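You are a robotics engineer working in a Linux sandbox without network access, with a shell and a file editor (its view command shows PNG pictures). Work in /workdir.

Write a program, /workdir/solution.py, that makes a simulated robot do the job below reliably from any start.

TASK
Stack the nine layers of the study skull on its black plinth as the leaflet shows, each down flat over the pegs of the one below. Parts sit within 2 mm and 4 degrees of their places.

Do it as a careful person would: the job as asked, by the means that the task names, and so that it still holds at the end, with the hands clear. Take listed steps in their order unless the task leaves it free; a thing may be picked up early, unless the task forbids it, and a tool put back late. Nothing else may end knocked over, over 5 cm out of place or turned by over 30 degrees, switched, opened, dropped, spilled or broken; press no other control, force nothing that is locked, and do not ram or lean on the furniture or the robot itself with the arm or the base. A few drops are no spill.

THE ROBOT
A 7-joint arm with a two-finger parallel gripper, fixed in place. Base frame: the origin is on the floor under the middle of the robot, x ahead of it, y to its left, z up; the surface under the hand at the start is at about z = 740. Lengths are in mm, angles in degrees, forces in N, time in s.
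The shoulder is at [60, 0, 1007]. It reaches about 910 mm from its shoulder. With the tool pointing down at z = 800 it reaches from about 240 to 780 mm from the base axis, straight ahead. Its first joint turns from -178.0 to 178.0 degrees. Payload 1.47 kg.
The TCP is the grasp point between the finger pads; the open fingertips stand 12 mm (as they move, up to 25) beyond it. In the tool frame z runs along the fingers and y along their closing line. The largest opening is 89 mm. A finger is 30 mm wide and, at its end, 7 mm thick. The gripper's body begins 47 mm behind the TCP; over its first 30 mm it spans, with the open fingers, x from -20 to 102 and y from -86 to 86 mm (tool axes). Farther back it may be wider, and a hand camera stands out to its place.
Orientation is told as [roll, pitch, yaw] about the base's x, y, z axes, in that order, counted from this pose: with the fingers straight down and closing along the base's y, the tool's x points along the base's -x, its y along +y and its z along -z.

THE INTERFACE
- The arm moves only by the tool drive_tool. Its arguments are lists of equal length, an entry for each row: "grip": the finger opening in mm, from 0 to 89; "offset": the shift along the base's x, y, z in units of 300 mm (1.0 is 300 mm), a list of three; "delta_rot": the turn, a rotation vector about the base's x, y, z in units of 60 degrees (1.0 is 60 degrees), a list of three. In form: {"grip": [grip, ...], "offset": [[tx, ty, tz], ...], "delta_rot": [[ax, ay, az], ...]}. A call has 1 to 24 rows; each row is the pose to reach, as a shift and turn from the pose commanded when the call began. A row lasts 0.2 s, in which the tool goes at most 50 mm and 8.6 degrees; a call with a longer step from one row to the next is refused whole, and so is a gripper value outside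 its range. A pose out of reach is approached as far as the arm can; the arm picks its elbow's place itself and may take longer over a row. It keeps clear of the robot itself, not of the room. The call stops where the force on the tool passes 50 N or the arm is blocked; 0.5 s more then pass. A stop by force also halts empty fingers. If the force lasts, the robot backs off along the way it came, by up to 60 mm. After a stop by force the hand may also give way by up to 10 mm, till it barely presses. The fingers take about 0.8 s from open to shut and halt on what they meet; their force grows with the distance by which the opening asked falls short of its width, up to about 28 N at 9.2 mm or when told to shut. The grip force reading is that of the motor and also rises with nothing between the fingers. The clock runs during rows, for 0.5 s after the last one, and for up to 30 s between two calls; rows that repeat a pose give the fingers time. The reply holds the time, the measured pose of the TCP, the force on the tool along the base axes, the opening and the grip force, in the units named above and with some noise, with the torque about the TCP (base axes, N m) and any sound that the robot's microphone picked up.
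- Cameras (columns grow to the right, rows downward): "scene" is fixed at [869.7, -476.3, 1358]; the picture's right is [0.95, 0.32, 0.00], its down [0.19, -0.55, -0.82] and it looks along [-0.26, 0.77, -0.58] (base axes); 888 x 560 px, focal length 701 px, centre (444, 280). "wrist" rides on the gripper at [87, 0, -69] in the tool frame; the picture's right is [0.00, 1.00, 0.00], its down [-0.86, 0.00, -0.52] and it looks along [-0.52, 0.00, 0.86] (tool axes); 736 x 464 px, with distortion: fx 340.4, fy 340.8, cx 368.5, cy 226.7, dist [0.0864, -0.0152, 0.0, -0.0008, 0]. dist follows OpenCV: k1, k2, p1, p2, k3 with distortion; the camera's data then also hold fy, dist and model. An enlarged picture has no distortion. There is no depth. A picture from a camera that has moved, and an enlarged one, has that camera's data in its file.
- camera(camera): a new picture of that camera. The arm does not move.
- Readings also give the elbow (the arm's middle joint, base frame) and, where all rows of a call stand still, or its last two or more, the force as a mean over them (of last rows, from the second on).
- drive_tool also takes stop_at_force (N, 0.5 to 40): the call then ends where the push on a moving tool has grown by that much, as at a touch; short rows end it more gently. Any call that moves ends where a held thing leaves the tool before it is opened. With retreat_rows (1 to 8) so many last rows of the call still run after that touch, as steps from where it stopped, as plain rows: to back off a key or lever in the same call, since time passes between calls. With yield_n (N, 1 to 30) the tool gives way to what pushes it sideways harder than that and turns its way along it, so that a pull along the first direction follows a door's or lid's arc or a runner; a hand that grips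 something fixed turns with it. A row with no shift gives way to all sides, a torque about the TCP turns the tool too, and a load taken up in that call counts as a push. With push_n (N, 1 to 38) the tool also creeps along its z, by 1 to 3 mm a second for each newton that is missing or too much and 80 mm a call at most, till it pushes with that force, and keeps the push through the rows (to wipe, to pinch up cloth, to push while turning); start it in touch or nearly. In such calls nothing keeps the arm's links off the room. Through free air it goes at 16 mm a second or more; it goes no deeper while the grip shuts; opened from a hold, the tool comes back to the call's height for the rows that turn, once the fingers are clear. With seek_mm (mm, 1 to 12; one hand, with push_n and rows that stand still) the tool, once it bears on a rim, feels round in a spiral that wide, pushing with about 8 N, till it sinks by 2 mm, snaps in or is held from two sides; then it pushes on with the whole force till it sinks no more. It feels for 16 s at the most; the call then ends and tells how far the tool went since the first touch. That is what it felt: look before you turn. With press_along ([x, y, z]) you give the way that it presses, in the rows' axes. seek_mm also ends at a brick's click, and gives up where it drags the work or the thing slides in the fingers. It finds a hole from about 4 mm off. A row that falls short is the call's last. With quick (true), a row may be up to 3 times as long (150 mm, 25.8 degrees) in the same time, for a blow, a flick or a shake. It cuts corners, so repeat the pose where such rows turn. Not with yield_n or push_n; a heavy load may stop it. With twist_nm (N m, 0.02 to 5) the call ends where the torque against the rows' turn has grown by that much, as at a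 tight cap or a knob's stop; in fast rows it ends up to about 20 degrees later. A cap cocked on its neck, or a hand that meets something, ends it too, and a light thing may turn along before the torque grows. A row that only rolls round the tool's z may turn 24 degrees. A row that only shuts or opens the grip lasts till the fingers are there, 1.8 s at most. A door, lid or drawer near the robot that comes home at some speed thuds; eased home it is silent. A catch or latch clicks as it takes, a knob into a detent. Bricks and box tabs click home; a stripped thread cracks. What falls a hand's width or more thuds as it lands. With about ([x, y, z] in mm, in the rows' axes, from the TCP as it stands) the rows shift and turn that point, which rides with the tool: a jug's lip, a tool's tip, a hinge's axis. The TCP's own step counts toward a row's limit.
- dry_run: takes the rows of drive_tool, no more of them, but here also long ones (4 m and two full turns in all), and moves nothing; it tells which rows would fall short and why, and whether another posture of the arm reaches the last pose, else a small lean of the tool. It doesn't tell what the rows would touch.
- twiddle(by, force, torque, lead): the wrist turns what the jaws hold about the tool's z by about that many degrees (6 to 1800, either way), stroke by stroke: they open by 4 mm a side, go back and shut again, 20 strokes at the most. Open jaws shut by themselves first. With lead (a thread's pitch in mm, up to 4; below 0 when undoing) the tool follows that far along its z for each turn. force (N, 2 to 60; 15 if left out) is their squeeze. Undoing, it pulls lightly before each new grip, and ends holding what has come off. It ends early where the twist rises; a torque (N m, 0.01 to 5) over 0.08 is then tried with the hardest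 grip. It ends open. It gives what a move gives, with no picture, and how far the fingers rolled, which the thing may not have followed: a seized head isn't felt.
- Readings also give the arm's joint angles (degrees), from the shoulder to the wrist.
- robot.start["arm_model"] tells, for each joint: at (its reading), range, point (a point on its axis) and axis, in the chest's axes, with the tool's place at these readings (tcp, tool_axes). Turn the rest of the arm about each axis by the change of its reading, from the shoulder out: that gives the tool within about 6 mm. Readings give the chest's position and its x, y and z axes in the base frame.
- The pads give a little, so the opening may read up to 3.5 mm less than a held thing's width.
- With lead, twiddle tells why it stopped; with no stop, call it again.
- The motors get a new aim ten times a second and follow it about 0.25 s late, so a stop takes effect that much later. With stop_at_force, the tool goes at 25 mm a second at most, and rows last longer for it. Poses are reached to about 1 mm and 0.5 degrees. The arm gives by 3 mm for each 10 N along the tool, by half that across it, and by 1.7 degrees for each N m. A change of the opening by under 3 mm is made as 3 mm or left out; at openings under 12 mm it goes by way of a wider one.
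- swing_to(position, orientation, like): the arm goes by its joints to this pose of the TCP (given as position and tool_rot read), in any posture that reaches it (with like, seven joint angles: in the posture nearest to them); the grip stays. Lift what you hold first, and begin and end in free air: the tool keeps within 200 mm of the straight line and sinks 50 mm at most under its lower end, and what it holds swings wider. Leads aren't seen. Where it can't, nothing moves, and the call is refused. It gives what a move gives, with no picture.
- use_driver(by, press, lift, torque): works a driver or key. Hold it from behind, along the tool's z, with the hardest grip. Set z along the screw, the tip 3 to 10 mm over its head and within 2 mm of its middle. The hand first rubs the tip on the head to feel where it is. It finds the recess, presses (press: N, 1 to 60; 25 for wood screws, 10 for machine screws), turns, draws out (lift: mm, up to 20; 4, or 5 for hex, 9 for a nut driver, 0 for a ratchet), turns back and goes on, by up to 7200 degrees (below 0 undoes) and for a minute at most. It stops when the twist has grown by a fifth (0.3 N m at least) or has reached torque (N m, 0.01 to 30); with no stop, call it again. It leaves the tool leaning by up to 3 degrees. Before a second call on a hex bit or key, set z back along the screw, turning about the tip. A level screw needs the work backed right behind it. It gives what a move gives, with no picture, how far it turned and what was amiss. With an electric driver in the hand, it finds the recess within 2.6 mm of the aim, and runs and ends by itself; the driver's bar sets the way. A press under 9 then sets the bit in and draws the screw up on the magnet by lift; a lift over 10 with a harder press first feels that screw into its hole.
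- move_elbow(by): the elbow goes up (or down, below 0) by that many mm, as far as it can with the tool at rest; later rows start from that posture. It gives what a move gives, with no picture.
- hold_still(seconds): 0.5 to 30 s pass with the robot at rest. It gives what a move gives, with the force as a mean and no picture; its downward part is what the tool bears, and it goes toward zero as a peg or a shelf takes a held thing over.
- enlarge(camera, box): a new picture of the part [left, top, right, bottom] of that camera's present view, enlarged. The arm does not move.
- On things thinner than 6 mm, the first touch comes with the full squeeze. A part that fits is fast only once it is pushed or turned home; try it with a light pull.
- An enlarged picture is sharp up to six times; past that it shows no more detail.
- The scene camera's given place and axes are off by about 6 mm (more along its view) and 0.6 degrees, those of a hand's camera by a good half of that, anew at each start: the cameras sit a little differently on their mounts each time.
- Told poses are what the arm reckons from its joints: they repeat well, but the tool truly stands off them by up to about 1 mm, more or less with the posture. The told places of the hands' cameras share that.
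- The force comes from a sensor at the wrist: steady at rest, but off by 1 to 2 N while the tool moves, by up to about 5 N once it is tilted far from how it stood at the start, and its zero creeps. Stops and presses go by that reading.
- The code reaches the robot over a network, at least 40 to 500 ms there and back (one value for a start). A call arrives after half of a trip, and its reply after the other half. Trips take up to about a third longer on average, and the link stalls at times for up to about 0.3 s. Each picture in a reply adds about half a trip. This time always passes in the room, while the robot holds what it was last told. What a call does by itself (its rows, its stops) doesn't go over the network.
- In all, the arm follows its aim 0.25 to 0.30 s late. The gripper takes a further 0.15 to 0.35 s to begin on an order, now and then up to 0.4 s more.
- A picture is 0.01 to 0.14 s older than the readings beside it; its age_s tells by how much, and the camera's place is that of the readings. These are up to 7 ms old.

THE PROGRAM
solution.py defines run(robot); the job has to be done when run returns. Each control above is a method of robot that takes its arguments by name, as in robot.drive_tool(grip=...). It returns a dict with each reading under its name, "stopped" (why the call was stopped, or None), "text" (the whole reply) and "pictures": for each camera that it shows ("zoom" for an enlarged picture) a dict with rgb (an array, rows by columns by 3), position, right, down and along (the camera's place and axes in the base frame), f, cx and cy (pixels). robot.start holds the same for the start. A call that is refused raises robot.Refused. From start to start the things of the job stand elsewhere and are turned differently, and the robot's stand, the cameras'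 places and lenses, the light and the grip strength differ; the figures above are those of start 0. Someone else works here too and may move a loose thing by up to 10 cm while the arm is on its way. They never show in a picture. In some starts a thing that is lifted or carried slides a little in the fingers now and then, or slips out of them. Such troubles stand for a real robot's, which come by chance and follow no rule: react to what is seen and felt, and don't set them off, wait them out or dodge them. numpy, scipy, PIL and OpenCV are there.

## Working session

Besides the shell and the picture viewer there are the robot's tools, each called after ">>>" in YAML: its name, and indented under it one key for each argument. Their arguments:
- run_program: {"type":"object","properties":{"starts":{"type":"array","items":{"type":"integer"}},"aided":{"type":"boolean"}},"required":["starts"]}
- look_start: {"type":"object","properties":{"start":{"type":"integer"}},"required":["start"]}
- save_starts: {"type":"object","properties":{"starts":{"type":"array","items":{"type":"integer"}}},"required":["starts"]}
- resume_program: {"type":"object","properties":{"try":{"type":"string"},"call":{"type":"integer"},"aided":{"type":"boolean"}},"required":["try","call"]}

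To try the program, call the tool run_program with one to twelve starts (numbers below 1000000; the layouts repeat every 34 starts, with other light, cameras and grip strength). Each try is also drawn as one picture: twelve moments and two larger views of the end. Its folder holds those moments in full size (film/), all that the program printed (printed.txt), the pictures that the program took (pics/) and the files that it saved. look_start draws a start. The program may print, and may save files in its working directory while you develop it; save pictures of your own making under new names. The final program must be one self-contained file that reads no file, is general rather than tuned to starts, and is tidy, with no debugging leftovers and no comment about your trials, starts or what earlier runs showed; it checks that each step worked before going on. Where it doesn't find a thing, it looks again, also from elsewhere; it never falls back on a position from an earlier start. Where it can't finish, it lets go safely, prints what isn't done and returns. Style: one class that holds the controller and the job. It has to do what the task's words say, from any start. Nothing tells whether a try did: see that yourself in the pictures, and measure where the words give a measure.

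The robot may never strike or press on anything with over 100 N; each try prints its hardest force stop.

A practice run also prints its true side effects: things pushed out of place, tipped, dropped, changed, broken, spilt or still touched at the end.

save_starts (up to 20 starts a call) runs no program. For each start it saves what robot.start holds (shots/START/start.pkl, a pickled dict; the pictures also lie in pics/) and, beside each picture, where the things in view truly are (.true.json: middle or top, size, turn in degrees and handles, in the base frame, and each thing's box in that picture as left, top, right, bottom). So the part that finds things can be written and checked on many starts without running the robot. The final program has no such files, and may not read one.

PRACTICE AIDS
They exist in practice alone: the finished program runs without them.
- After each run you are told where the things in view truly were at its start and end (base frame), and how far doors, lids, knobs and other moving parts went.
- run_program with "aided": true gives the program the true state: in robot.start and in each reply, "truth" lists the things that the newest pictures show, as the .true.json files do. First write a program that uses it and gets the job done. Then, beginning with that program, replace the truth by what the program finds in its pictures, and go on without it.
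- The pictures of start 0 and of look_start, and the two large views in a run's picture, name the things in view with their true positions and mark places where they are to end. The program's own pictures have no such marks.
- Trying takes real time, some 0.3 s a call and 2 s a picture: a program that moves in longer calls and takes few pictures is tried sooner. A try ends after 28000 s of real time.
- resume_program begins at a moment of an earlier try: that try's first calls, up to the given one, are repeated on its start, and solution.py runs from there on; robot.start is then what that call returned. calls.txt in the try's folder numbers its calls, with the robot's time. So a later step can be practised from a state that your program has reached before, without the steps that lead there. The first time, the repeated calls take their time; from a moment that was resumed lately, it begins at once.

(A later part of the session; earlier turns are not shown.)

```bash
cd /workdir && cat mk.sh && cat src/a_head.py && cat src/e_job.py
```

```text
#!/bin/bash
cd /workdir
cat src/a_head.py dev/outlines.py src/c_vision.py src/d_hand.py src/e_job.py > dev/core.py
if [ "$1" = final ]; then cat dev/core.py src/f_run.py > solution.py; else cat dev/core.py dev/wrap.py $2 > solution.py; fi
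python3 -m py_compile solution.py && wc -l solution.py
"""Stacks the nine layers of the study skull on its plinth.

The hand camera finds each part by its outline. A layer is taken by its middle bar, measured again in the
fingers, lined up with the pegs below and lowered by feel. Lengths are in mm, angles in degrees, poses are
4 x 4 matrices. A layer's frame lies on its underside, midway between its holes, with x toward the face;
the plinth's frame lies on its top, midway between its pegs.
"""
from contextlib import suppress
from itertools import product
from types import SimpleNamespace

import cv2
import numpy as np
from scipy import fft
from scipy.optimize import least_squares
from scipy.spatial.transform import Rotation

LAYERS = ('chin', 'lower teeth', 'upper teeth', 'cheek', 'eye', 'brow', 'forehead', 'dome', 'crown')
THICKNESS = 11.2
PEG_HEIGHT = 7.0
KNOB = -1.8
PLINTH_HEIGHT = 16.0
BOARD_HEIGHT = 8.0
TABLE = 740.0
LEAFLET_LEAN = 30.0
TROUBLES = 5

# Outlines in tenths of a mm, with the material on their left: 'top' on the upper face, 'foot' on the
# underside, 'brim' where the upper face meets a sloping side. All but dome and crown are mirrored in y.


class SkullStacker:
    """The controller and the job. A step that fails raises RuntimeError; work then goes on from what is seen."""

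    def __init__(self, robot):
        self.robot = robot
        self.models = {name: layer_model(name) for name in LAYERS}
        self.models.update(plinth=plinth_model(), leaflet=leaflet_model())
        self.holds = {}
        self.shoulder = np.add(robot.start['chest position'], robot.start['arm_model']['point'][1])
        self.read(robot.start)
        self.opening = self.width
        self.camera = inverse(self.tool) @ camera_of(robot.start['pictures']['wrist'])
        self.mount_error = np.eye(4)
        self.places = {}
        self.spots = []
        self.lost = set()
        self.pegs = None
        self.offset = np.eye(4)
        self.held = None
        self.stacked = 0

    # ---- Moving

    def read(self, reply):
        self.reply = reply
        self.width = reply['gripper_width']
        self.tool = frame(Rotation.from_euler('xyz', reply['tool_rot'], degrees=True).as_matrix(),
                          reply['position']) @ DOWN

    def drive(self, rows, origin, **options):
        self.read(self.robot.drive_tool(
            grip=[float(self.opening)] * len(rows),
            offset=[((row[:3, 3] - origin[:3, 3]) / 300).tolist() for row in rows],
            delta_rot=[(turn_of(row[:3, :3] @ origin[:3, :3].T) / 60).tolist() for row in rows], **options))
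        if self.held and self.width < self.held.width / 2:
            held, self.held = self.held, None
            self.places[held.name] = self.tool @ held.pose
            self.lost.add(held.name)
            raise RuntimeError(f'the {held.name} layer has slipped out of the fingers')

    def follow(self, waypoints, step=40.0, **options):
        """Drives through the waypoints, and tells whether the tool got to the last."""
        rows = [self.tool]
        for goal in waypoints:
            start = rows[-1]
            distance, angle = difference(start, goal)
            count = int(max(distance / step, angle / 7.5)) + 1
            rows += [blend(start, goal, (i + 1) / count) for i in range(count)]
        rows += [rows[-1]] * 2
        for first in range(0, len(rows) - 1, 22):
            part = rows[first + 1:first + 23]
            self.drive(part, rows[first], **options)
            distance, angle = difference(self.tool, part[-1])
            if self.reply['stopped'] or distance > 8 or angle > 4:
                return False
        return True

    def move(self, *waypoints, step=40.0):
        if not self.follow(waypoints, step):
            raise RuntimeError(f"the arm did not get to its goal ({self.reply['stopped'] or 'it fell short'})")

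    def land(self, *waypoints):
        """Moves, ending with a distinct shift and turn, as the arm leaves out very small steps."""
        goal = waypoints[-1]
        self.move(*waypoints[:-1], shift(z=3) @ goal @ spin(z=1.4), goal)

    def settle(self, goal):
        """Goes a short way to a pose, and corrects what remains."""
        for _ in range(3):
            distance, angle = difference(self.tool, goal)
            if distance < 0.35 and angle < 0.2:
                break
            self.land(goal)

    def feel_down(self, goal, force):
        """Goes slowly to a pose, stopping at a touch. Returns how far above it the tool ended."""
        self.follow([goal], step=1.2, stop_at_force=force)
        return self.tool[2, 3] - goal[2, 3]

    def grip(self, opening):
        self.opening = opening
        self.drive([self.tool], self.tool)

    def rise(self, height, step=20.0):
        self.move(self.pulled_in(shift(z=height) @ self.tool), step=step)

    def polar(self, tool):
        """A pose as azimuth, radius, height, tilt (two components) and roll from 'camera outward'."""
        away = tool[:3, 3] - self.shoulder
        local = (spin(z=-heading(away)) @ tool @ OUTWARD)[:3, :3]
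        axis = np.cross((0, 0, 1), local[:, 2])
        tilt = axis * tilt_of(local) / max(np.linalg.norm(axis), 1e-9)
        roll = heading((turn(-tilt) @ local)[:, 0])
        return np.array([heading(away), np.hypot(*away[:2]), tool[2, 3], tilt[0], tilt[1], roll])

    def from_polar(self, azimuth, radius, z, tilt_x=0.0, tilt_y=0.0, roll=0.0):
        return (shift(*self.shoulder[:2], z) @ spin(z=azimuth) @ shift(radius) @ spin(tilt_x, tilt_y)
                @ spin(z=roll) @ OUTWARD)

    def spare_reach(self, tool):
        """How much farther the stretched arm would reach; the last two links are 247 and 76 long."""
        away = tool[:3, 3] - self.shoulder
        along = away @ tool[:3, 2]
        return 641 - np.hypot(np.sqrt(away @ away - along ** 2) - 76, along - 247)

    def bulk(self):
        """The corners of the hand and its load, in the tool's frame."""
        if not self.held:
            return HAND
        return np.vstack([HAND, self.outline(self.held.name, self.held.pose)])

    def leaflet_room(self, tool):
        if 'leaflet' not in self.places:
            return np.inf
        points = apply(inverse(self.places['leaflet']) @ tool, self.bulk())
        return box_distance(points, (0, -210, -150), (310, 210, 0)) - 15

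    def stack_room(self, tool):
        """The gap between the stack and the fingertips, or the hand above them."""
        local = inverse(self.places['plinth']) @ tool
        low, high = (-80, -50, -20), (75, 50, self.stacked * THICKNESS)
        return min(box_distance(apply(local, HAND[HAND[:, 2] < 0]), low, high) - PEG_HEIGHT - 15,
                   box_distance(apply(local, [(0, 0, 10)]), low, high))

    def allows(self, tool):
        _, radius, *_, roll = self.polar(tool)
        return (self.spare_reach(tool) > 0 and radius > 200 and abs(roll) + tilt_of(tool) < 168
                and self.leaflet_room(tool) > 0 and self.stack_room(tool) > 0)

    def pulled_in(self, tool):
        """The pose, drawn toward the robot as far as the reach and the leaflet ask."""
        inward = spin(z=self.polar(tool)[0])[:3, 0] * -4
        while min(self.spare_reach(tool) + 3, self.leaflet_room(tool)) < 0 and self.polar(tool)[1] > 250:
            tool = shift(*inward) @ tool
        return tool

    def lifted(self, tool):
        """The pose, raised till the fingers and their load pass over the loose layers and the stack."""
        lowest = apply(tool, self.bulk())[:, 2].min()
        floor = TABLE + BOARD_HEIGHT + 42
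        if 'plinth' in self.places:
            top = TABLE + PLINTH_HEIGHT + self.stacked * THICKNESS + (25 if self.held else 45)
            apart = np.linalg.norm((tool - self.places['plinth'])[:2, 3])
            floor = max(floor, top - max(apart - 180, 0))
        return self.pulled_in(shift(z=max(floor - lowest, 0)) @ tool)

    def travel(self, goal):
        """Goes round the robot to a pose, over all things, and rolling the way that the wrist allows."""
        start, end = self.polar(self.tool), self.polar(goal)
        start[5] += 360 * round((-self.reply['joint angles'][6] - start[5]) / 360)
        span = np.abs(end - start)
        count = int(max(np.linalg.norm((goal - self.tool)[:3, 3]) / 32, (span[0] + span[3:].sum()) / 7)) + 1
        path = [self.lifted(self.from_polar(*(start + (end - start) * i / count))) for i in range(count + 1)]
        self.land(*path, goal)

    def straighten_arm(self):
        """Brings the elbow back on top, high over the table, where it has swung to the side."""
        if abs(self.reply['joint angles'][2]) < 25:
            return
        azimuth, *_, roll = self.polar(self.tool)
        roll = np.clip(roll, -140, 140)
        self.travel(self.from_polar(azimuth, 430, TABLE + 340, roll=roll))
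        try:
            self.read(self.robot.swing_to(position=self.reply['position'], orientation=self.reply['tool_rot'],
                                          like=[float(azimuth), -10, 0, 105, 0, 65, float(-roll)]))
        except self.robot.Refused:
            self.read(self.robot.move_elbow(by=300))

    # ---- Seeing

    def look(self, around=None):
        """A view of the hand camera, enlarged to the given points, without the fingers."""
        wrist = self.robot.start['pictures']['wrist']
        whole = np.array(wrist['rgb'].shape[1::-1])
        low, high = np.zeros(2), whole
        if around is not None:
            camera = self.tool @ self.mount_error @ self.camera
            lens = SimpleNamespace(camera=camera, f=wrist['f'], centre=np.array([wrist['cx'], wrist['cy']]))
            pixels = project(lens, around)[0]
            low, high = np.clip(pixels.min(0) - 12, 0, whole - 100), np.clip(pixels.max(0) + 12, 100, whole)
        picture = self.robot.enlarge(camera='wrist', box=[int(v) for v in (*low, *high)])['pictures']['zoom']
        view = make_view(picture, self.tool @ self.mount_error @ inverse(self.tool) @ camera_of(picture))
        tip = tip_length(self.width)
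        for side in (-1, 1):
            pad = side * self.width / 2
            for spans in (((-17, 17), (pad - side, pad + 8 * side), (tip + 1, tip - 43)),
                          ((-10, 10), (pad, pad + 15 * side), (tip - 8, tip - 43)),
                          ((-17, 17), (pad + 3 * side, pad + 32 * side), (tip - 39, -60))):
                blank_out(view, apply(self.tool, corners(*spans)))
        return view

    def scene_view(self):
        picture = self.robot.camera(camera='scene')['pictures']['scene']
        return make_view(picture, camera_of(picture))

    def stand_over(self, pose, z, roll=0.0):
        """Brings the open hand over a place, to look at it."""
        self.opening = WIDE
        self.travel(self.pulled_in(self.from_polar(*self.polar(pose)[:2], z, roll=roll)))

    def outline(self, name, pose, margin=0.0):
        points = self.models[name][:, :3]
        return apply(pose, corners(*zip(points.min(0) - [margin, margin, 0], points.max(0) + [margin, margin, 0])))

    def hide(self, view, name, pose):
        """Leaves out of the view what a layer covers."""
        body = self.models[name][::5, :3]
        blank_out(view, apply(pose, np.vstack([body * [1.05, 1.05, z] for z in (0, 1)])))

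    def match(self, view, name, guess, radius, angles, spread=(10, 10, 8, 15), footless=False):
        """The best fit of a thing near a guess, or None. The foot is left out where it shows no clear edge."""
        model = self.models[name]
        if footless:
            model = model[model[:, 2] > (-1 if name == 'plinth' else 1)]
        guesses = [guess] + search(view, marks_of(name, model), guess, radius, angles, 1.5, 2)
        if name == 'crown' and len(angles) > 50:
            guesses += [pose @ shift(-7) @ spin(z=180) for pose in guesses]
        best = max((fit(view, model, pose, spread) for pose in guesses), key=lambda f: f.support * f.score)
        return best if best.support > (0.5 if self.held else 0.6) and best.score > 0.15 else None

    def sight(self, name):
        """Looks at a loose thing from where the hand is, and notes its place."""
        view = self.look(self.outline(name, self.places[name], 20))
        found = self.match(view, name, self.places[name], 50, range(0, 360, 5))
        if found:
            self.places[name] = found.pose
        return found

    def locate(self, name):
        """Finds a layer that was moved or has fallen: near its last place, at any height, else anywhere."""
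        self.lost.add(name)
        last = self.places[name]
        top = TABLE + PLINTH_HEIGHT + self.stacked * THICKNESS
        near_stack = np.linalg.norm((last - self.places['plinth'])[:2, 3]) < 150
        heights = np.arange(TABLE + 4, (top if near_stack else TABLE) + 25, 12)
        for roll in (0, 100, -100):
            self.stand_over(last, top + 110, roll)
            view = self.look(shift(*last[:2, 3], TABLE)[:3, 3] + corners((-150, 150), (-150, 150), (10,)))
            fits = [self.match(view, name, shift(*last[:2, 3], z), 130, range(0, 360, 5)) for z in heights]
            best = max(filter(None, fits), key=lambda found: found.score, default=None)
            if best and best.score > 0.6:
                self.places[name] = best.pose
                break
        else:
            self.survey([name], self.polar(self.places['plinth'])[0])
        self.lost.discard(name)

    def survey(self, names, azimuth):
        """Searches the table from above, turning farther and farther from an azimuth."""
        best = dict.fromkeys(names, 0.5)
        self.opening = WIDE
        for swing, tilt in ((0, 40), (-30, 34), (30, 34), (-65, 34), (65, 34), (0, 20)):
            self.travel(self.from_polar(np.clip(azimuth + swing, -110, 110), 450, TABLE + 400, 0, -tilt))
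            self.pick_out(self.look(), best, self.from_polar(azimuth + swing, 520, 0))
            if all(score > (0.55 if name == 'plinth' else 0.8) for name, score in best.items()):
                return
        self.pick_out(self.scene_view(), best, self.from_polar(azimuth, 520, 0))
        missing = [name for name, score in best.items() if score <= 0.5]
        if missing:
            raise RuntimeError('not found: ' + ', '.join(missing))

    def pick_out(self, view, best, middle):
        """Notes the places of those things that this view shows better than earlier ones."""
        for name in [name for name, score in best.items() if score < 0.9]:
            plane = shift(*middle[:2, 3], TABLE + (PLINTH_HEIGHT if name == 'plinth' else BOARD_HEIGHT))
            model = self.models[name]
            for guess in search(view, marks_of(name, model), plane, 480, range(0, 360, 5), 2.5, 4):
< truncated lines 305-332 >
...ra) @ last @ pose, found.points) * found.planes).sum(1)
                    + 0.15 * found.size for tool, found in sightings]
            return np.concatenate([*seen, values[:6] / [5, 5, 0.01, 0.5, 0.5, 0.5]])

        for name in sorted(LAYERS[1:6], key=lambda name: abs(self.polar(self.places[name])[1] - 470)):
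            if not all(map(self.allows, stations(name))):
                continue
            sightings = []
            for station in stations(name):
                self.travel(station)
                found = self.sight(name)
                if not found:
                    break
                sightings.append((self.tool, found))
            else:
                last = self.places[name]
                result = least_squares(misses, np.zeros(12))
                if np.std(result.fun) < 0.3:
                    self.mount_error = frame(turn(result.x[3:6]), result.x[:3])
                    return
        raise RuntimeError('the hand camera could not be calibrated')

    def view_plinth(self):
        """A view from over one end of the plinth, where none of its sides shows."""
        plinth = levelled(self.places['plinth'])
        ends = [plinth @ spin(z=yaw) @ shift(5, 0, self.stacked * THICKNESS + 130) @ spin(y=-10) @ OUTWARD
                for yaw in (0, 180)]
        self.opening = WIDE
        self.travel(self.pulled_in(min(ends, key=lambda end: abs(self.polar(end)[5]))))
        return self.look(np.vstack([self.outline('plinth', plinth, 8),
                                    self.outline(LAYERS[self.stacked], plinth @ seat(self.stacked), 8)]))

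    def calibrate_height(self):
        """Sets the hand camera's height on the tool by the plinth, whose top is at a known height."""
        found = self.match(self.view_plinth(), 'plinth', levelled(self.places['plinth']), 30, range(-10, 11, 5),
                           footless=True)
        if not found:
            raise RuntimeError('the plinth is not where it was')
        excess = found.pose[2, 3] - TABLE - PLINTH_HEIGHT
        self.mount_error = shift(z=excess) @ self.mount_error
        self.places['plinth'] = shift(z=-excess) @ levelled(found.pose)

    # ---- Picking

    def can_hold(self, tool):
        return self.allows(tool) and self.allows(shift(z=25) @ tool)

    def plan(self, name, pose, direct_only):
        """The best hold on a layer at a pose. It is direct if the arm can keep it all the way to the stack."""
        if name not in self.holds:
            self.holds[name] = holds_of(name, self.models[name])
        target = self.places['plinth'] @ seat(LAYERS.index(name))
        best, least = None, np.inf
        for hold in sorted(self.holds[name], key=lambda hold: hold.cost):
            if hold.cost < least and (hold.firm or not direct_only) and self.can_hold(pose @ hold.tool):
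                upright = tilt_of(hold.tool) < 20
                hold.direct = hold.firm and (upright or direct_only) and self.can_hold(target @ hold.tool)
                rolls = [abs(self.polar(end @ hold.tool)[5]) for end in (pose, target)[:1 + hold.direct]]
                hold.effort = hold.cost + 50 * (not hold.direct) + sum(0.01 * r + 0.5 * max(r - 140, 0) for r in rolls)
                if hold.effort < least and (hold.direct or not direct_only):
                    best, least = hold, hold.effort
        return best

    def approach(self, name, direct_only):
        """Brings the fingers over a layer, looking at it again till it lies where it was last seen."""
        for _ in range(6):
            before = self.places[name]
            hold = self.plan(name, before, direct_only)
            if not hold:
                self.lost.add(name)
                raise RuntimeError(f'the {name} layer lies where the hand cannot take it')
            self.opening = hold.opening
            self.travel(self.pulled_in(shift(z=42) @ before @ hold.tool))
            if not self.sight(name):
                self.locate(name)
                continue
            distance, angle = difference(before, self.places[name])
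            if distance < 15 and angle < 8 and self.spare_reach(self.places[name] @ hold.tool) > -3:
                return hold
        raise RuntimeError(f'the hand could not be brought to the {name} layer')

    def pick(self, name, direct_only=False):
        hold = self.approach(name, direct_only)
        pose = self.places[name]
        self.settle(pose @ shift(z=15) @ hold.tool)
        reached = self.feel_down(pose @ hold.tool, 5) < 2.5
        if reached:
            self.grip(0)
        if not (reached and max(hold.width - 5, 2) < self.width < hold.width + 3):
            self.grip(hold.opening)
            for similar in self.holds[name]:
                similar.cost += 50 * (abs(similar.x - hold.x) < 3 and similar.firm == hold.firm)
            raise RuntimeError(f'the fingers did not get hold of the {name} layer')
        self.held = SimpleNamespace(name=name, pose=inverse(self.tool) @ pose, width=self.width,
                                    opening=hold.opening)
        del self.holds[name]
        self.rise(15, step=5)
        return hold

    def measure_held(self):
        """Finds how the layer sits in the fingers, and tells whether it was seen."""
        expected = self.tool @ self.held.pose
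        view = self.look(self.outline(self.held.name, expected, 8))
        found = self.match(view, self.held.name, expected, 20, range(-20, 21, 4), (5, 5, 8, 8))
        if found:
            self.held.pose = inverse(self.tool) @ found.pose
        return bool(found)

    def free_place(self):
        """A place where a layer once lay, clear of all things, from which the held one can be taken directly."""
        name = self.held.name
        others = np.vstack([apply(self.places[other], self.models[other][::4, :3])
                            for other in ('plinth', *LAYERS[self.stacked:]) if other != name])
        box = self.outline(name, np.eye(4))[:, :2]
        options = []
        for (azimuth, radius), inward, yaw in product(self.spots, (0, 50, 100), range(0, 360, 30)):
            pose = self.from_polar(azimuth, radius - inward, TABLE + BOARD_HEIGHT, roll=yaw) @ OUTWARD
            tool = pose @ inverse(self.held.pose)
            room = box_distance(apply(inverse(pose), others)[:, :2], box.min(0), box.max(0))
            if room > 10 and (not inward or radius - inward > 520) and self.can_hold(tool):
                distance, angle = difference(self.tool, tool)
                cost = 2 * inward + max(radius - 640, 0) + 0.1 * distance + 0.3 * angle - 3 * min(room, 30)
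                options.append((cost, pose))
        best, least = None, np.inf
        for cost, pose in sorted(options, key=lambda option: option[0])[:40]:
            hold = cost < least and self.plan(name, pose, True)
            if hold and cost + 5 * hold.effort < least:
                best, least = pose, cost + 5 * hold.effort
        if best is None:
            raise RuntimeError(f'there is no free place for the {name} layer')
        return best

    def set_aside(self):
        self.travel(shift(z=20) @ self.free_place() @ inverse(self.held.pose))
        self.put_down()

    def put_down(self):
        """Lowers the held layer on what is below it, and lets go."""
        height = (self.tool @ self.held.pose)[2, 3] - TABLE
        self.feel_down(shift(z=-height - 4) @ self.tool, 4)
        self.let_go()

    def let_go(self):
        held, self.held = self.held, None
        self.places[held.name] = self.tool @ held.pose
        self.grip(held.opening)
        self.rise(17, step=5)

    # ---- Stacking

    def measure_stack(self):
        """Looks past the held layer at the top of the stack, and notes where its pegs will put that layer."""
        name, place = (LAYERS[self.stacked - 1], seat(self.stacked - 1)) if self.stacked else ('plinth', np.eye(4))

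        def merit(tool):
            _, radius, *_, roll = self.polar(tool)
            return (min(self.spare_reach(tool), self.leaflet_room(tool), radius - 215, 30)
                    - 5 * max(abs(roll) - 160, 0) - 0.01 * radius)

        for _ in range(3):
            goal = self.places['plinth'] @ seat(self.stacked) @ inverse(self.held.pose)
            aside = max((shift(z=60) @ goal @ shift(0, side * 115) for side in (-1, 1)), key=merit)
            self.travel(self.pulled_in(aside))
            if not self.measure_held():
                raise RuntimeError(f'the {self.held.name} layer is not seen in the fingers')
            expected = levelled(self.places['plinth'] @ place)
            view = self.look(self.outline(name, expected, 10))
            self.hide(view, self.held.name, self.tool @ self.held.pose)
            spread = (10, 3, 0.2, 10) if self.stacked else (10, 0.02, 0.02, 10)
            found = self.match(view, name, expected, 30, range(-20, 21, 4), spread, footless=True)
            if not found:
                break
            self.places['plinth'] = levelled(found.pose) @ inverse(place)
            distance, angle = difference(expected, found.pose)
            if distance < 15 and angle < 8:
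                self.pegs = self.places['plinth'] @ seat(self.stacked)
                return
        self.lost.add('plinth')
        raise RuntimeError('the stack is not where it was')

    def aim(self):
        """The place over the pegs that makes up, within their play, for the offset of the layer below."""
        back = -self.offset[:2, 3] * 0.6 / max(np.hypot(*self.offset[:2, 3]), 0.6)
        return self.pegs @ shift(*back) @ spin(z=-np.clip(heading(self.offset[:3, 0]), -0.6, 0.6))

    def put_on(self):
        """Lowers the held layer over the pegs until it lies flat, and lets go."""
        def above(height):
            return shift(z=height) @ self.aim() @ inverse(self.held.pose)

        for _ in range(3):
            self.measure_stack()
            self.land(above(30), above(PEG_HEIGHT + 4))
            if self.held.name != 'crown':
                self.measure_held()
            self.settle(above(PEG_HEIGHT + 4))
            if self.feel_down(above(-2), 6) < 3.5:
                self.let_go()
                return
            self.rise(15, step=5)
        raise RuntimeError(f'the {self.held.name} layer does not go over the pegs')

    def is_seated(self, name):
        """Looks whether a layer lies flat on its pegs, and notes its offset from its place on the plinth."""
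        if name == 'crown':
            return all(self.knob_in_place(roll) for roll in (0, 80))
        view = self.view_plinth()
        found = self.match(view, name, self.pegs, 10, [0], footless=True)
        if not found:
            return False
        off = inverse(self.pegs) @ found.pose
        if np.hypot(*off[:2, 3]) > 3.5 or abs(off[2, 3]) > 2.5 or tilt_of(off) > 1.5:
            return False
        implied = found.pose @ inverse(seat(self.stacked))
        for index in range(self.stacked + 1):
            self.hide(view, LAYERS[index], implied @ seat(index))
        plinth = self.match(view, 'plinth', implied, 5, [0], (3, 0.02, 0.02, 3), footless=True)
        self.offset = inverse(plinth.pose @ seat(self.stacked)) @ found.pose if plinth else np.eye(4)
        return True

    def knob_in_place(self, roll):
        """Of a seated crown only the knob stands out; seen from two sides, it tells place and height."""
        self.stand_over(self.pegs, self.pegs[2, 3] + 95, roll)
        view = self.look(self.outline('crown', self.pegs, 10))
        found = self.match(view, 'crown', self.aim(), 10, [0], (10, 0.02, 0.02, 0.02), footless=True)
        return bool(found) and difference(self.aim(), found.pose)[0] < 2.8

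    def find_stack(self):
        """Finds the plinth anew, and sees whether the uppermost layer still lies on it."""
        self.survey(['plinth'], self.polar(self.places['plinth'])[0])
        self.pegs = None
        if self.stacked:
            name, place = LAYERS[self.stacked - 1], seat(self.stacked - 1)
            self.places[name] = levelled(self.places['plinth']) @ place
            self.locate(name)
            off = inverse(levelled(self.places['plinth']) @ place) @ self.places[name]
            if np.hypot(*off[:2, 3]) > 12 or tilt_of(self.places[name]) > 3:
                self.stacked -= 1
            else:
                self.places['plinth'] = levelled(self.places[name]) @ inverse(place)
        self.lost.discard('plinth')

    # ---- The job

    def prepare(self):
        """Finds all things, and calibrates the hand camera."""
        azimuth = self.polar(self.places.get('plinth', self.tool))[0]
        self.rise(max(TABLE + 340 - self.tool[2, 3], 0))
        self.straighten_arm()
        self.survey(('plinth', *LAYERS), azimuth)
        self.find_leaflet()
        spots = [self.polar(self.places[name])[:2] for name in LAYERS]
        self.calibrate()
        self.calibrate_height()
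        self.spots = spots

    def stack_next(self):
        if 'plinth' in self.lost:
            self.find_stack()
        name = LAYERS[self.stacked]
        let_go_there = self.pegs is not None and difference(self.pegs, self.places[name])[0] < 35
        if not (let_go_there and self.is_seated(name)):
            if name in self.lost:
                self.locate(name)
            self.straighten_arm()
            if not self.pick(name).direct:
                self.set_aside()
                self.pick(name, direct_only=True)
            self.put_on()
            if not self.is_seated(name):
                self.lost.add(name)
                raise RuntimeError(f'the {name} layer does not lie flat in its place')
        self.lost.discard(name)
        self.pegs = None
        self.stacked += 1

    def clear_hand(self):
        """Draws the hand out of wherever it is, and empties it."""
        self.rise(25, step=8)
        if self.held:
            self.set_aside()

    def withdraw(self):
        """Lets go of what is still held, and lifts the hand clear."""
        for step in (self.set_aside, self.put_down, self.let_go):
            with suppress(RuntimeError, self.robot.Refused):
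                if self.held:
                    step()
        with suppress(RuntimeError, self.robot.Refused):
            self.rise(80)

    def work(self):
        troubles, in_trouble = 0, False
        while self.stacked < len(LAYERS) and troubles < TROUBLES:
            try:
                if in_trouble:
                    self.clear_hand()
                if not self.spots:
                    self.prepare()
                self.stack_next()
                in_trouble = False
            except (RuntimeError, self.robot.Refused) as trouble:
                print(f'Trouble: {trouble}.')
                troubles, in_trouble = troubles + 1, True
        self.withdraw()
        if self.stacked < len(LAYERS):
            print('Giving up. Not stacked: ' + ', '.join(LAYERS[self.stacked:]) + '.')
        else:
            print('All nine layers are stacked.')
```

```bash
cd /workdir && cat src/c_vision.py src/d_hand.py src/f_run.py && cat dev/wrap.py
```

```text
# ---- Geometry

def turn(vector):
    return cv2.Rodrigues(np.radians(np.asarray(vector, float)))[0]


def turn_of(matrix):
    return Rotation.from_matrix(matrix[:3, :3]).as_rotvec(degrees=True)


def frame(rotation=np.eye(3), place=(0, 0, 0)):
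    pose = np.eye(4)
    pose[:3, :3], pose[:3, 3] = rotation, place
    return pose


def shift(x=0.0, y=0.0, z=0.0):
    return frame(place=(x, y, z))


def spin(x=0.0, y=0.0, z=0.0):
    return frame(turn((x, y, z)))


def inverse(pose):
    return np.linalg.inv(pose)


def apply(pose, points):
    return np.asarray(points) @ pose[:3, :3].T + pose[:3, 3]


def heading(vector):
    return np.degrees(np.arctan2(vector[1], vector[0]))


def wrap(angle):
    return (angle + 180) % 360 - 180


def tilt_of(pose):
    return np.degrees(np.arccos(min(abs(pose[2, 2]), 1.0)))


def levelled(pose):
    return frame(turn((0, 0, heading(pose[:3, 0]))), pose[:3, 3])


def difference(a, b):
    """The distance and the angle between two poses."""
    return np.linalg.norm(a[:3, 3] - b[:3, 3]), np.linalg.norm(turn_of(inverse(a) @ b))


def corners(*spans):
    return np.array(list(product(*spans)), float)


def box_distance(points, low, high):
    """The distance of the nearest point from a box; below zero inside it."""
    out = np.maximum(np.subtract(low, points), np.subtract(points, high))
    return (np.linalg.norm(np.maximum(out, 0), axis=-1) + np.minimum(out.max(-1), 0)).min()


# ---- Edge models. A row holds a point (x, y, z), the normal (x, y) toward the darker side, the range of
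# the sight line's slope along that normal in which the edge shows, and 1 where it is yellow, not bright.

ALWAYS = (-99, 99)


def trace(line, z, slopes=ALWAYS, yellow=0, gap=1.0):
    line = np.asarray(line, float)
    run = np.r_[0, np.cumsum(np.linalg.norm(np.diff(line, axis=0), axis=1))]
    count = max(int(run[-1] / gap), 1)
    marks = (np.arange(count) + 0.5) * run[-1] / count
    behind, points, ahead = (np.c_[np.interp(marks + d, run, line[:, 0]), np.interp(marks + d, run, line[:, 1])]
                             for d in (-0.5, 0, 0.5))
    along = (ahead - behind) / np.linalg.norm(ahead - behind, axis=1)[:, None]
    return np.c_[points, np.full(count, z), along[:, 1], -along[:, 0], np.tile([*slopes, yellow], (count, 1))]


def ring(x, z, radius, slopes=ALWAYS, yellow=0, count=24):
    """A disc's edge, or with a radius below zero a hole's."""
    angles = np.arange(count) * 2 * np.pi / count
    out = np.c_[np.cos(angles), np.sin(angles)]
    return np.c_[[x, 0] + abs(radius) * out, np.full(count, z), np.sign(radius) * out,
                 np.tile([*slopes, yellow], (count, 1))]


def rectangle(back, front, half):
    return [(back, -half), (front, -half), (front, half), (back, half), (back, -half)]


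def peg(x, z):
    return np.vstack([ring(x, z, 3.0, (-99, 0), 1), ring(x, z + 2, 3.0, (-0.1, 0.1), 1, 48)])


def pegs_of(name):
    return () if name == 'crown' else (-7, 29) if LAYERS.index(name) % 2 else (-30, 8)


def layer_model(name):
    foot_shows = {'forehead': 0.05, 'dome': 0.3, 'crown': 0.8}
    rows = []
    for kind, text in OUTLINES[name].items():
        z, slopes = {'top': (THICKNESS, ALWAYS), 'brim': (THICKNESS, (0.55, 99)),
                     'foot': (0.3 * (name == 'crown'), (-99, foot_shows.get(name)))}[kind]
        for piece in text.split(';'):
            line = np.array([pair.split(',') for pair in piece.split()], float) / 10
            rows.append(trace(line, z, slopes))
            if name not in ('dome', 'crown'):
                rows.append(trace(line[::-1] * [1, -1], z, slopes))
    if name == 'crown':
        rows += [ring(KNOB, z, 6.85, (-0.06, 0.06), 1, 96) for z in (19, 21, 23, 25)]
        rows += [ring(KNOB, 26, 6.7, (0.1, 0.4), 1, 48), ring(KNOB, 29.3, 5.5, (0.5, 99), 1, 48)]
    else:
        holes = (-19, 19) if LAYERS.index(name) % 2 else (-18, 18)
        rows += [ring(x, THICKNESS, -3.3) for x in holes] + [peg(x, THICKNESS) for x in pegs_of(name)]
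    return np.vstack(rows)


def plinth_model():
    body = rectangle(-81, 95, 55)[::-1]
    return np.vstack([trace(body, -0.8, (-99, 0), gap=2), trace(body, -PLINTH_HEIGHT + 1, (0, 99), gap=2),
                      trace(rectangle(78.8, 93.5, 35.3), 0.1, yellow=1)])


def leaflet_model():
    """The sheet's border, in a frame at the middle of its foot with x up the sheet."""
    return trace(rectangle(10, 307, 210), 0, gap=5)


def marks_of(name, model):
    """The edges by which a thing is searched for, in a few level planes."""
    if name == 'leaflet':
        back = np.tan(np.radians(LEAFLET_LEAN))
        rows = [trace([(9 * back, 210), (9 * back, -210)], 9, gap=5)]
        rows += [trace([(266 * back, -210), (266 * back, 210)], 266, gap=5)]
        rows += [trace([(z * back + 8 * side, 210 * side), (z * back - 8 * side, 210 * side)], z)
                 for z in (40, 90, 140, 190, 240) for side in (-1, 1)]
        return np.vstack(rows)
    marks = model[(model[:, 5] < -9) & ((model[:, 7] == 0) | (model[:, 6] > 9))]
    return np.vstack([marks, ring(KNOB, 23, 6.9, yellow=1, count=60)]) if name == 'crown' else marks


def seat(index):
    """A layer's place in the plinth's frame."""
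    return shift(-11.0 * (index % 2), 0, index * THICKNESS)


# ---- Pictures

def make_view(picture, camera):
    rgb = cv2.GaussianBlur(picture['rgb'].astype(np.float32), (0, 0), 0.8)
    red, green, blue = cv2.split(rgb)
    shades = [1.2 * red + 0.3 * green - 0.5 * blue, 255 * (red - blue) / (red + 25)]
    slopes = np.dstack([cv2.Sobel(s, cv2.CV_32F, dx, 1 - dx, scale=1 / 8) for s in shades for dx in (1, 0)])
    free = np.zeros(rgb.shape[:2], np.uint8)
    free[4:-4, 4:-4] = 1
    return SimpleNamespace(camera=camera, f=picture['f'], centre=np.array([picture['cx'], picture['cy']]),
                           shades=shades, slopes=slopes, free=free)


def camera_of(picture):
    left, _, right = np.linalg.svd(np.array([picture['right'], picture['down'], picture['along']]).T)
    return frame(left @ right, picture['position'])


def project(view, points):
    """The pixels of points, and the size of a pixel there."""
    local = (points - view.camera[:3, 3]) @ view.camera[:3, :3]
    size = np.maximum(local[..., 2], 1.0) / view.f
    return local[..., :2] / size[..., None] + view.centre, size


def sample(image, pixels, mode=cv2.INTER_LINEAR):
    pixels = np.asarray(pixels, np.float32)
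    if pixels.ndim == 2:
        return cv2.remap(image, pixels[None], None, mode)[0]
    return cv2.remap(image, pixels, None, mode)


def blank_out(view, points):
    """Leaves out of the view what a convex body with these corners hides."""
    pixels = np.clip(project(view, points)[0], -20000, 20000).astype(np.int32)
    cv2.fillConvexPoly(view.free, cv2.convexHull(pixels), 0)


def find_edges(view, model, pose, reach):
    """Looks across the model's visible edges. Each edge found is a plane through the camera."""
    eye = apply(inverse(pose), view.camera[:3, 3])
    ray = model[:, :3] - eye
    slope = (ray[:, :2] * model[:, 3:5]).sum(1) / np.maximum(-ray[:, 2], 1e-3)
    facing = (slope >= model[:, 5]) & (slope <= model[:, 6])
    points = apply(pose, model[:, :3])
    pixels, size = project(view, points)
    seen = facing & (sample(view.free, pixels, cv2.INTER_NEAREST) > 0)
    if seen.sum() < 20:
        return None
    rows, points, pixels, size = model[seen], points[seen], pixels[seen], size[seen]
    along = project(view, points + 0.1 * np.c_[-rows[:, 4], rows[:, 3]] @ pose[:3, :2].T)[0] - pixels
    normal = np.c_[-along[:, 1], along[:, 0]] / (np.linalg.norm(along, axis=1)[:, None] + 1e-9)
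    half = int(np.clip(reach / np.median(size), 3, 60))
    steps = np.arange(-half - 1, half + 2)
    line = pixels[:, None] + steps[None, :, None] * normal[:, None]
    rise = sample(view.slopes, line)
    rise = np.where(rows[:, 7, None, None] > 0, rise[..., 2:], rise[..., :2])
    fall = -(rise * normal[:, None]).sum(2)
    skew = np.abs(rise[..., 0] * normal[:, None, 1] - rise[..., 1] * normal[:, None, 0])[:, 1:-1]
    before, here, after = fall[:, :-2], fall[:, 1:-1], fall[:, 2:]
    peak = (here >= before) & (here > after) & (here > 1.6 * skew)
    peak &= sample(view.free, line[:, 1:-1], cv2.INTER_NEAREST) > 0
    best = (np.where(peak, here, 0) * np.exp(-(steps[1:-1] / half) ** 2)).argmax(1)
    before, here, after, peak = (a[np.arange(len(best)), best] for a in (before, here, after, peak))
    found = peak & (here > max(1.5, 0.1 * np.percentile(here, 75)))
    if found.sum() < 12:
        return None
    offset = best - half + 0.5 * (before - after) / np.minimum(before - 2 * here + after, -1e-6)
    edge = (pixels + offset[:, None] * normal - view.centre) / view.f
    planes = np.c_[normal, -(normal * edge).sum(1)]
    planes /= np.linalg.norm(planes, axis=1)[:, None]
    return SimpleNamespace(points=rows[found, :3], planes=planes[found], size=size[found],
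                           seen=int(seen.sum()), facing=int(facing.sum()))


def fit(view, model, guess, spread, reaches=(8, 4, 2, 1, 0.8)):
    """Moves the model onto the view's edges. spread: how far the guess may be off in place, height, tilt, yaw.

    The result's support is the share of the visible edges that were met, its score that of all facing ones.
    """
    place, height, tilt, yaw = spread
    prior = 1 / np.array([place, place, height, tilt, tilt, yaw]) ** 2
    pose = guess
    for reach in reaches:
        edges = find_edges(view, model, pose, reach)
        if edges is None:
            return SimpleNamespace(pose=guess, support=0.0, score=0.0)
        planes = edges.planes @ view.camera[:3, :3].T
        for scale in (1.0, 0.6, 0.4, 0.25, 0.25):
            points = apply(pose, edges.points)
            miss = ((points - view.camera[:3, 3]) * planes).sum(1) + 0.15 * edges.size
            width = np.maximum(scale * reach, 0.6 * edges.size)
            weight = 1 / (1 + (miss / width) ** 2) ** 2 / (2 * width) ** 2
            effect = np.c_[planes, np.radians(np.cross(points - pose[:3, 3], planes))]
            drift = np.r_[pose[:3, 3] - guess[:3, 3], turn_of(pose[:3, :3] @ guess[:3, :3].T)]
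            step = -np.linalg.solve(effect.T @ (effect * weight[:, None]) + np.diag(prior),
                                    effect.T @ (weight * miss) + prior * drift)
            pose = frame(turn(step[3:]) @ pose[:3, :3], pose[:3, 3] + step[:3])
    met = np.abs(miss) < np.maximum(0.35, 0.8 * edges.size)
    return SimpleNamespace(pose=pose, support=met.sum() / edges.seen, score=met.sum() / edges.facing,
                           points=edges.points[met], planes=edges.planes[met], size=edges.size[met])


def search(view, marks, plane, radius, angles, cell, count):
    """The best poses for a model's marks, shifted within a plane by up to radius and turned by the angles."""
    extent = np.abs(marks[:, :2]).max()
    side = fft.next_fast_len(int(2 * (radius + extent) / cell))
    axis = (np.arange(side) - side // 2) * cell
    x, y = np.meshgrid(axis, axis)
    levels = []
    for z, yellow in np.unique(marks[:, [2, 7]], axis=0):
        pixels, size = project(view, apply(plane, np.dstack([x, y, np.full_like(x, z)])))
        free = cv2.erode(sample(view.free, pixels, cv2.INTER_NEAREST), np.ones((5, 5)))
        if not free.any():
            continue
        shade = cv2.GaussianBlur(view.shades[int(yellow)], (0, 0), 0.4 * cell / np.median(size[free > 0]))
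        rise_y, rise_x = np.gradient(cv2.GaussianBlur(sample(shade, pixels), (0, 0), 0.7))
        fall = -(rise_x + 1j * rise_y) * free
        rows = marks[(marks[:, 2] == z) & (marks[:, 7] == yellow)]
        levels.append((fft.fft2((fall / (np.abs(fall) + 8)).astype(np.complex64)),
                       (rows[:, 0] + 1j * rows[:, 1]) / cell, rows[:, 3] + 1j * rows[:, 4]))
    best, best_angle = np.zeros((side, side)), np.zeros((side, side))
    for angle in angles if levels else ():
        rotor, total = np.exp(1j * np.radians(angle)), 0
        for spectrum, points, normals in levels:
            stamp = np.zeros((side, side), np.complex64)
            at = points * rotor
            np.add.at(stamp, (np.rint(at.imag).astype(int), np.rint(at.real).astype(int)), normals * rotor)
            total = total + spectrum * np.conj(fft.fft2(stamp))
        score = fft.ifft2(total).real
        best_angle[score > best] = angle
        best = np.maximum(best, score)
    best[np.hypot(x, y) > radius] = 0
    poses = []
    while len(poses) < count and best.max() > 0:
        top = np.unravel_index(best.argmax(), best.shape)
        poses.append(plane @ shift(x[top], y[top]) @ spin(z=best_angle[top]))
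        best[np.hypot(x - x[top], y - y[top]) < 8 * cell] = 0
    return poses


# ---- The hand

DOWN = np.diag([-1.0, 1, -1, 1])
OUTWARD = np.diag([1.0, -1, -1, 1])
WIDE = 89.0

# Where the fingers may take a layer: its width there, the best x and the range of x, how low the tips go.
HOLDS = {
    'chin': (72, 22, (22, 22), 2.5), 'lower teeth': (14, -16.5, (-40, 5), 3.5),
    'upper teeth': (14, -14, (-60, 25), 3.0), 'cheek': (14, -4, (-55, 35), 2.5), 'eye': (14, -12, (-65, 25), 2.5),
    'brow': (14, 0, (-50, 35), 2.5), 'forehead': (14, -14, (-50, 25), 2.5), 'dome': (14, 9.3, (-15, 30), 3.5),
    'crown': (14, KNOB, (KNOB, KNOB), 17.0)}

# The corners of the finger links, the camera, the gripper's body and the wrist, in the tool's frame.
HAND = np.vstack([corners((-20, 20), (-86, 86), (-47, -90)), corners((75, 115), (-50, 0, 50), (-55, -100)),
                  corners((-70, 45), (-45, 45), (-70, -160)), corners((-60, 60), (-60, 60), (-240, -320)),
                  corners((-16, 16), (-58, 0, 58), (0, 20))])


def tip_length(opening):
    """How far the fingertips stand beyond the TCP."""
    return np.sqrt(55 ** 2 - (opening / 2 - 9) ** 2) - 30


def finger_room(points, opening):
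    """The gap between the fingers and points in the tool's frame."""
    points = np.c_[points[:, 0], np.abs(points[:, 1]) - opening / 2, points[:, 2] - tip_length(opening)]
    return min(box_distance(points, (-16, 0, -60), (16, 7, 0)), box_distance(points, (-9, 0, -60), (9, 13, -9.5)))


def fingers_at(floor, pitch, opening):
    """The tool's pose, leaning toward x, with the lowest corner of the fingertips at the height floor."""
    height = floor + 15 * np.sin(np.radians(pitch))
    return shift(z=height) @ spin(y=-pitch) @ OUTWARD @ shift(z=-tip_length(opening))


def holds_of(name, model):
    """The ways to hold a layer, each with the tool's pose in the layer's frame.

    A peg can be pinched from any side, which serves to fetch a layer but is not firm enough to stack it.
    """
    width, best, (first, last), floor = HOLDS[name]
    outline = model[(model[:, 7] == 0) & (np.abs(model[:, 1]) > 5), :2]
    walls = np.vstack([np.c_[outline, np.full(len(outline), z)] for z in (3, 7, THICKNESS)])
    holds = []
    for x, yaw, pitch in product({best, *np.arange(first, last, 4.0)}, range(0, 360, 30 if name == 'crown' else 180),
                                 (0, 8, 16, 24, 30, 36)):
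        tool = shift(x) @ spin(z=yaw) @ fingers_at(floor, pitch, width)
        if name in ('chin', 'crown'):
            room, opening = 3.0, width + 14
        else:
            room, opening = max((finger_room(apply(inverse(tool), walls), w), w) for w in (17, 18, 20, 22, 24))
        if room > 0.6:
            cost = pitch + 0.3 * abs(x - best) + 4 * max(2.5 - room, 0)
            holds.append(SimpleNamespace(tool=tool, x=x, opening=opening, width=width, firm=True, cost=cost))
    for x, yaw, pitch in product(pegs_of(name), range(0, 360, 20), (0, 24, 30, 36, 42)):
        beyond = 15 * np.cos(np.radians(pitch)) - 2 if pitch else 0
        tool = shift(x) @ spin(z=yaw) @ shift(beyond) @ fingers_at(THICKNESS + 0.6, pitch, 6)
        cost = 40 + pitch + 0.3 * abs(x - best)
        holds.append(SimpleNamespace(tool=tool, x=x, opening=18, width=6, firm=False, cost=cost))
    return holds


def blend(a, b, share):
    rotation = turn(share * turn_of(b[:3, :3] @ a[:3, :3].T)) @ a[:3, :3]
    return frame(rotation, a[:3, 3] + share * (b[:3, 3] - a[:3, 3]))


def run(robot):
    SkullStacker(robot).work()


# ---------------- practice-only logging
import pickle, time, traceback
CX={'chin':9.2,'lower teeth':12.5,'upper teeth':-3.5,'cheek':2.9,'eye':-12.1,'brow':.4,'forehead':-14.1,'dome':.4,'crown':-4.2,'plinth':7}
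def pstr(T): return str(np.round(T[:3,3],2).tolist())+str(np.round(turn_of(T),2).tolist())
class Spy:
    def __init__(s,robot): s.r=robot; s.start=robot.start; s.Refused=robot.Refused; s.f=open('trace.txt','w'); s.truth={}; s.pic=None; s.n=0
    def log(s,*a): print(*a,file=s.f); s.f.flush()
    def __getattr__(s,k):
        def call(**kw):
            r=getattr(s.r,k)(**kw); s.n+=1
            if 'position' in r and k!='camera':
                extra=[l for l in r['text'].split('\n') if l.split(':')[0] not in ('clock','position','tool_rot','force','wrist_torque','gripper_width','finger_force','joint angles','elbow','chest position','chest axes',"joints allow a turn about the tool's z of")]
                s.log('   .',s.n,k[:5],len(kw.get('grip',[])),r['clock'],r['position'],r['tool_rot'],'F',r['force'],'w',r['gripper_width'],'q',[round(q) for q in r["joint angles"]],r['stopped'] or '',' '.join(extra)[:200])
            else: s.pic=list(r['pictures'].values())[0]
            t=r.get('truth')
            if t:
                for x in (t['things'] if isinstance(t,dict) else t):
                    n=x['name'].replace(' layer','').replace('skull ','')
                    if n in CX:
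                        o=s.truth.get(n)
                        if o and (np.abs(np.subtract(o['centre'],x['centre'])).max()>1.5) and not (s.job.held and s.job.held.name==n): s.log('   T moved',n,o['centre'],o.get('yaw'),'->',x['centre'],x.get('yaw'),x.get('tilt'))
                        s.truth[n]=x
            return r
        return call
class Dev(SkullStacker):
    rec=[]
    def match(s,view,name,guess,*a,**k):
        f=super().match(view,name,guess,*a,**k)
        who=traceback.extract_stack()[-2].name
        s.rec.append(dict(who=who,name=name,guess=guess,a=a,k=k,pic=cv2.imencode('.png',s.robot.pic['rgb'])[1],f=view.f,centre=view.centre,camera=view.camera,free=cv2.imencode('.png',view.free)[1],tool=s.tool,found=f and f.pose,truth=dict(s.robot.truth),width=s.width))
        s.robot.log(' M',len(s.rec)-1,who,name,'NONE' if not f else f'sup {f.support:.2f} sc {f.score:.2f} vs guess {pstr(inverse(guess)@f.pose)} z {f.pose[2,3]:.2f} tilt {tilt_of(f.pose):.2f}')
        return f
    def calibrate(s):
        super().calibrate(); s.robot.log('MOUNT',pstr(s.mount_error))
    def calibrate_height(s):
        super().calibrate_height(); s.robot.log('MOUNT',pstr(s.mount_error))
    def pick_out(s,view,best,middle):
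        super().pick_out(view,best,middle); s.robot.log('SURVEY',{k[:5]:round(float(v),2) for k,v in best.items()})
    def pick(s,name,**k):
        s.robot.log('PICK',name); return super().pick(name,**k)
    def approach(s,name,d):
        h=super().approach(name,d); s.robot.log(' HOLD x',h.x,'pitch',round(tilt_of(h.tool)),'open',h.opening,'cost',round(h.cost,1),'firm',h.firm,'direct',h.direct,'r/roll',s.polar(s.places[name]@h.tool)[[1,5]].round()); return h
    def set_aside(s): s.robot.log('SET ASIDE'); super().set_aside()
    def locate(s,name): s.robot.log('LOCATE',name); super().locate(name); s.robot.log(' located',pstr(s.places[name]))
    def find_stack(s): s.robot.log('FIND STACK'); super().find_stack()
    def clear_hand(s): s.robot.log('TROUBLE'); super().clear_hand()
    def find_leaflet(s): super().find_leaflet(); s.robot.log('LEAFLET',pstr(s.places['leaflet']) if 'leaflet' in s.places else 'NONE')
    def is_seated(s,name):
        r=super().is_seated(name); s.robot.log(' SEATED',name,r,pstr(s.offset)); s.offs.append(s.offset[:2,3].round(1).tolist()); return r
    offs=[]
    def feel_down(s,goal,force):
        g=super().feel_down(goal,force); s.robot.log(' feel_down left',round(g,2),'xy',np.round((s.tool-goal)[:2,3],2)); return g
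def run(robot):
    spy=Spy(robot); d=Dev(spy); spy.job=d; t0=time.time()
    try: d.work()
    except Exception: traceback.print_exc()
    finally:
        pickle.dump(d.rec,open('rec.pkl','wb')); print('real',round(time.time()-t0),'calls',spy.n,'clock',d.reply['clock'],'offsets',d.offs[:-1])
```

```bash
cd /workdir && sed -n 296,340p src/e_job.py; cat tr.sh; ./mk.sh
```

```text
            error, pose = (frame(turn(v[3:]), v[:3]) for v in (values[:6], values[6:]))
            seen = [(apply(inverse(tool @ error @ self.camera) @ last @ pose, found.points) * found.planes).sum(1)
                    + 0.15 * found.size for tool, found in sightings]
            return np.concatenate([*seen, values[:6] / [5, 5, 0.01, 0.5, 0.5, 0.5]])

        for name in sorted(LAYERS[1:6], key=lambda name: abs(self.polar(self.places[name])[1] - 470)):
            if not all(map(self.allows, stations(name))):
                continue
            sightings = []
            for station in stations(name):
                self.travel(station)
                found = self.sight(name)
                if not found:
                    break
                sightings.append((self.tool, found))
            else:
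                last = self.places[name]
                result = least_squares(misses, np.zeros(12))
                if np.std(result.fun) < 0.3:
                    self.mount_error = frame(turn(result.x[3:6]), result.x[:3])
                    return
        raise RuntimeError('the hand camera could not be calibrated')

    def view_plinth(self):
        """A view from over one end of the plinth, where none of its sides shows."""
        plinth = levelled(self.places['plinth'])
        ends = [plinth @ spin(z=yaw) @ shift(5, 0, self.stacked * THICKNESS + 130) @ spin(y=-10) @ OUTWARD
                for yaw in (0, 180)]
        self.opening = WIDE
        self.travel(self.pulled_in(min(ends, key=lambda end: abs(self.polar(end)[5]))))
        return self.look(np.vstack([self.outline('plinth', plinth, 8),
                                    self.outline(LAYERS[self.stacked], plinth @ seat(self.stacked), 8)]))

    def calibrate_height(self):
        """Sets the hand camera's height on the tool by the plinth, whose top is at a known height."""
        found = self.match(self.view_plinth(), 'plinth', levelled(self.places['plinth']), 30, range(-10, 11, 5),
                           footless=True)
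        if not found:
            raise RuntimeError('the plinth is not where it was')
        excess = found.pose[2, 3] - TABLE - PLINTH_HEIGHT
        self.mount_error = shift(z=excess) @ self.mount_error
        self.places['plinth'] = shift(z=-excess) @ levelled(found.pose)

    # ---- Picking

#!/bin/bash
# tr.sh RUN_start : trace without the plain calls
grep -v "^   \." /workdir/runs/$1/trace.txt | cut -c1-${2:-170}
1120 solution.py
```

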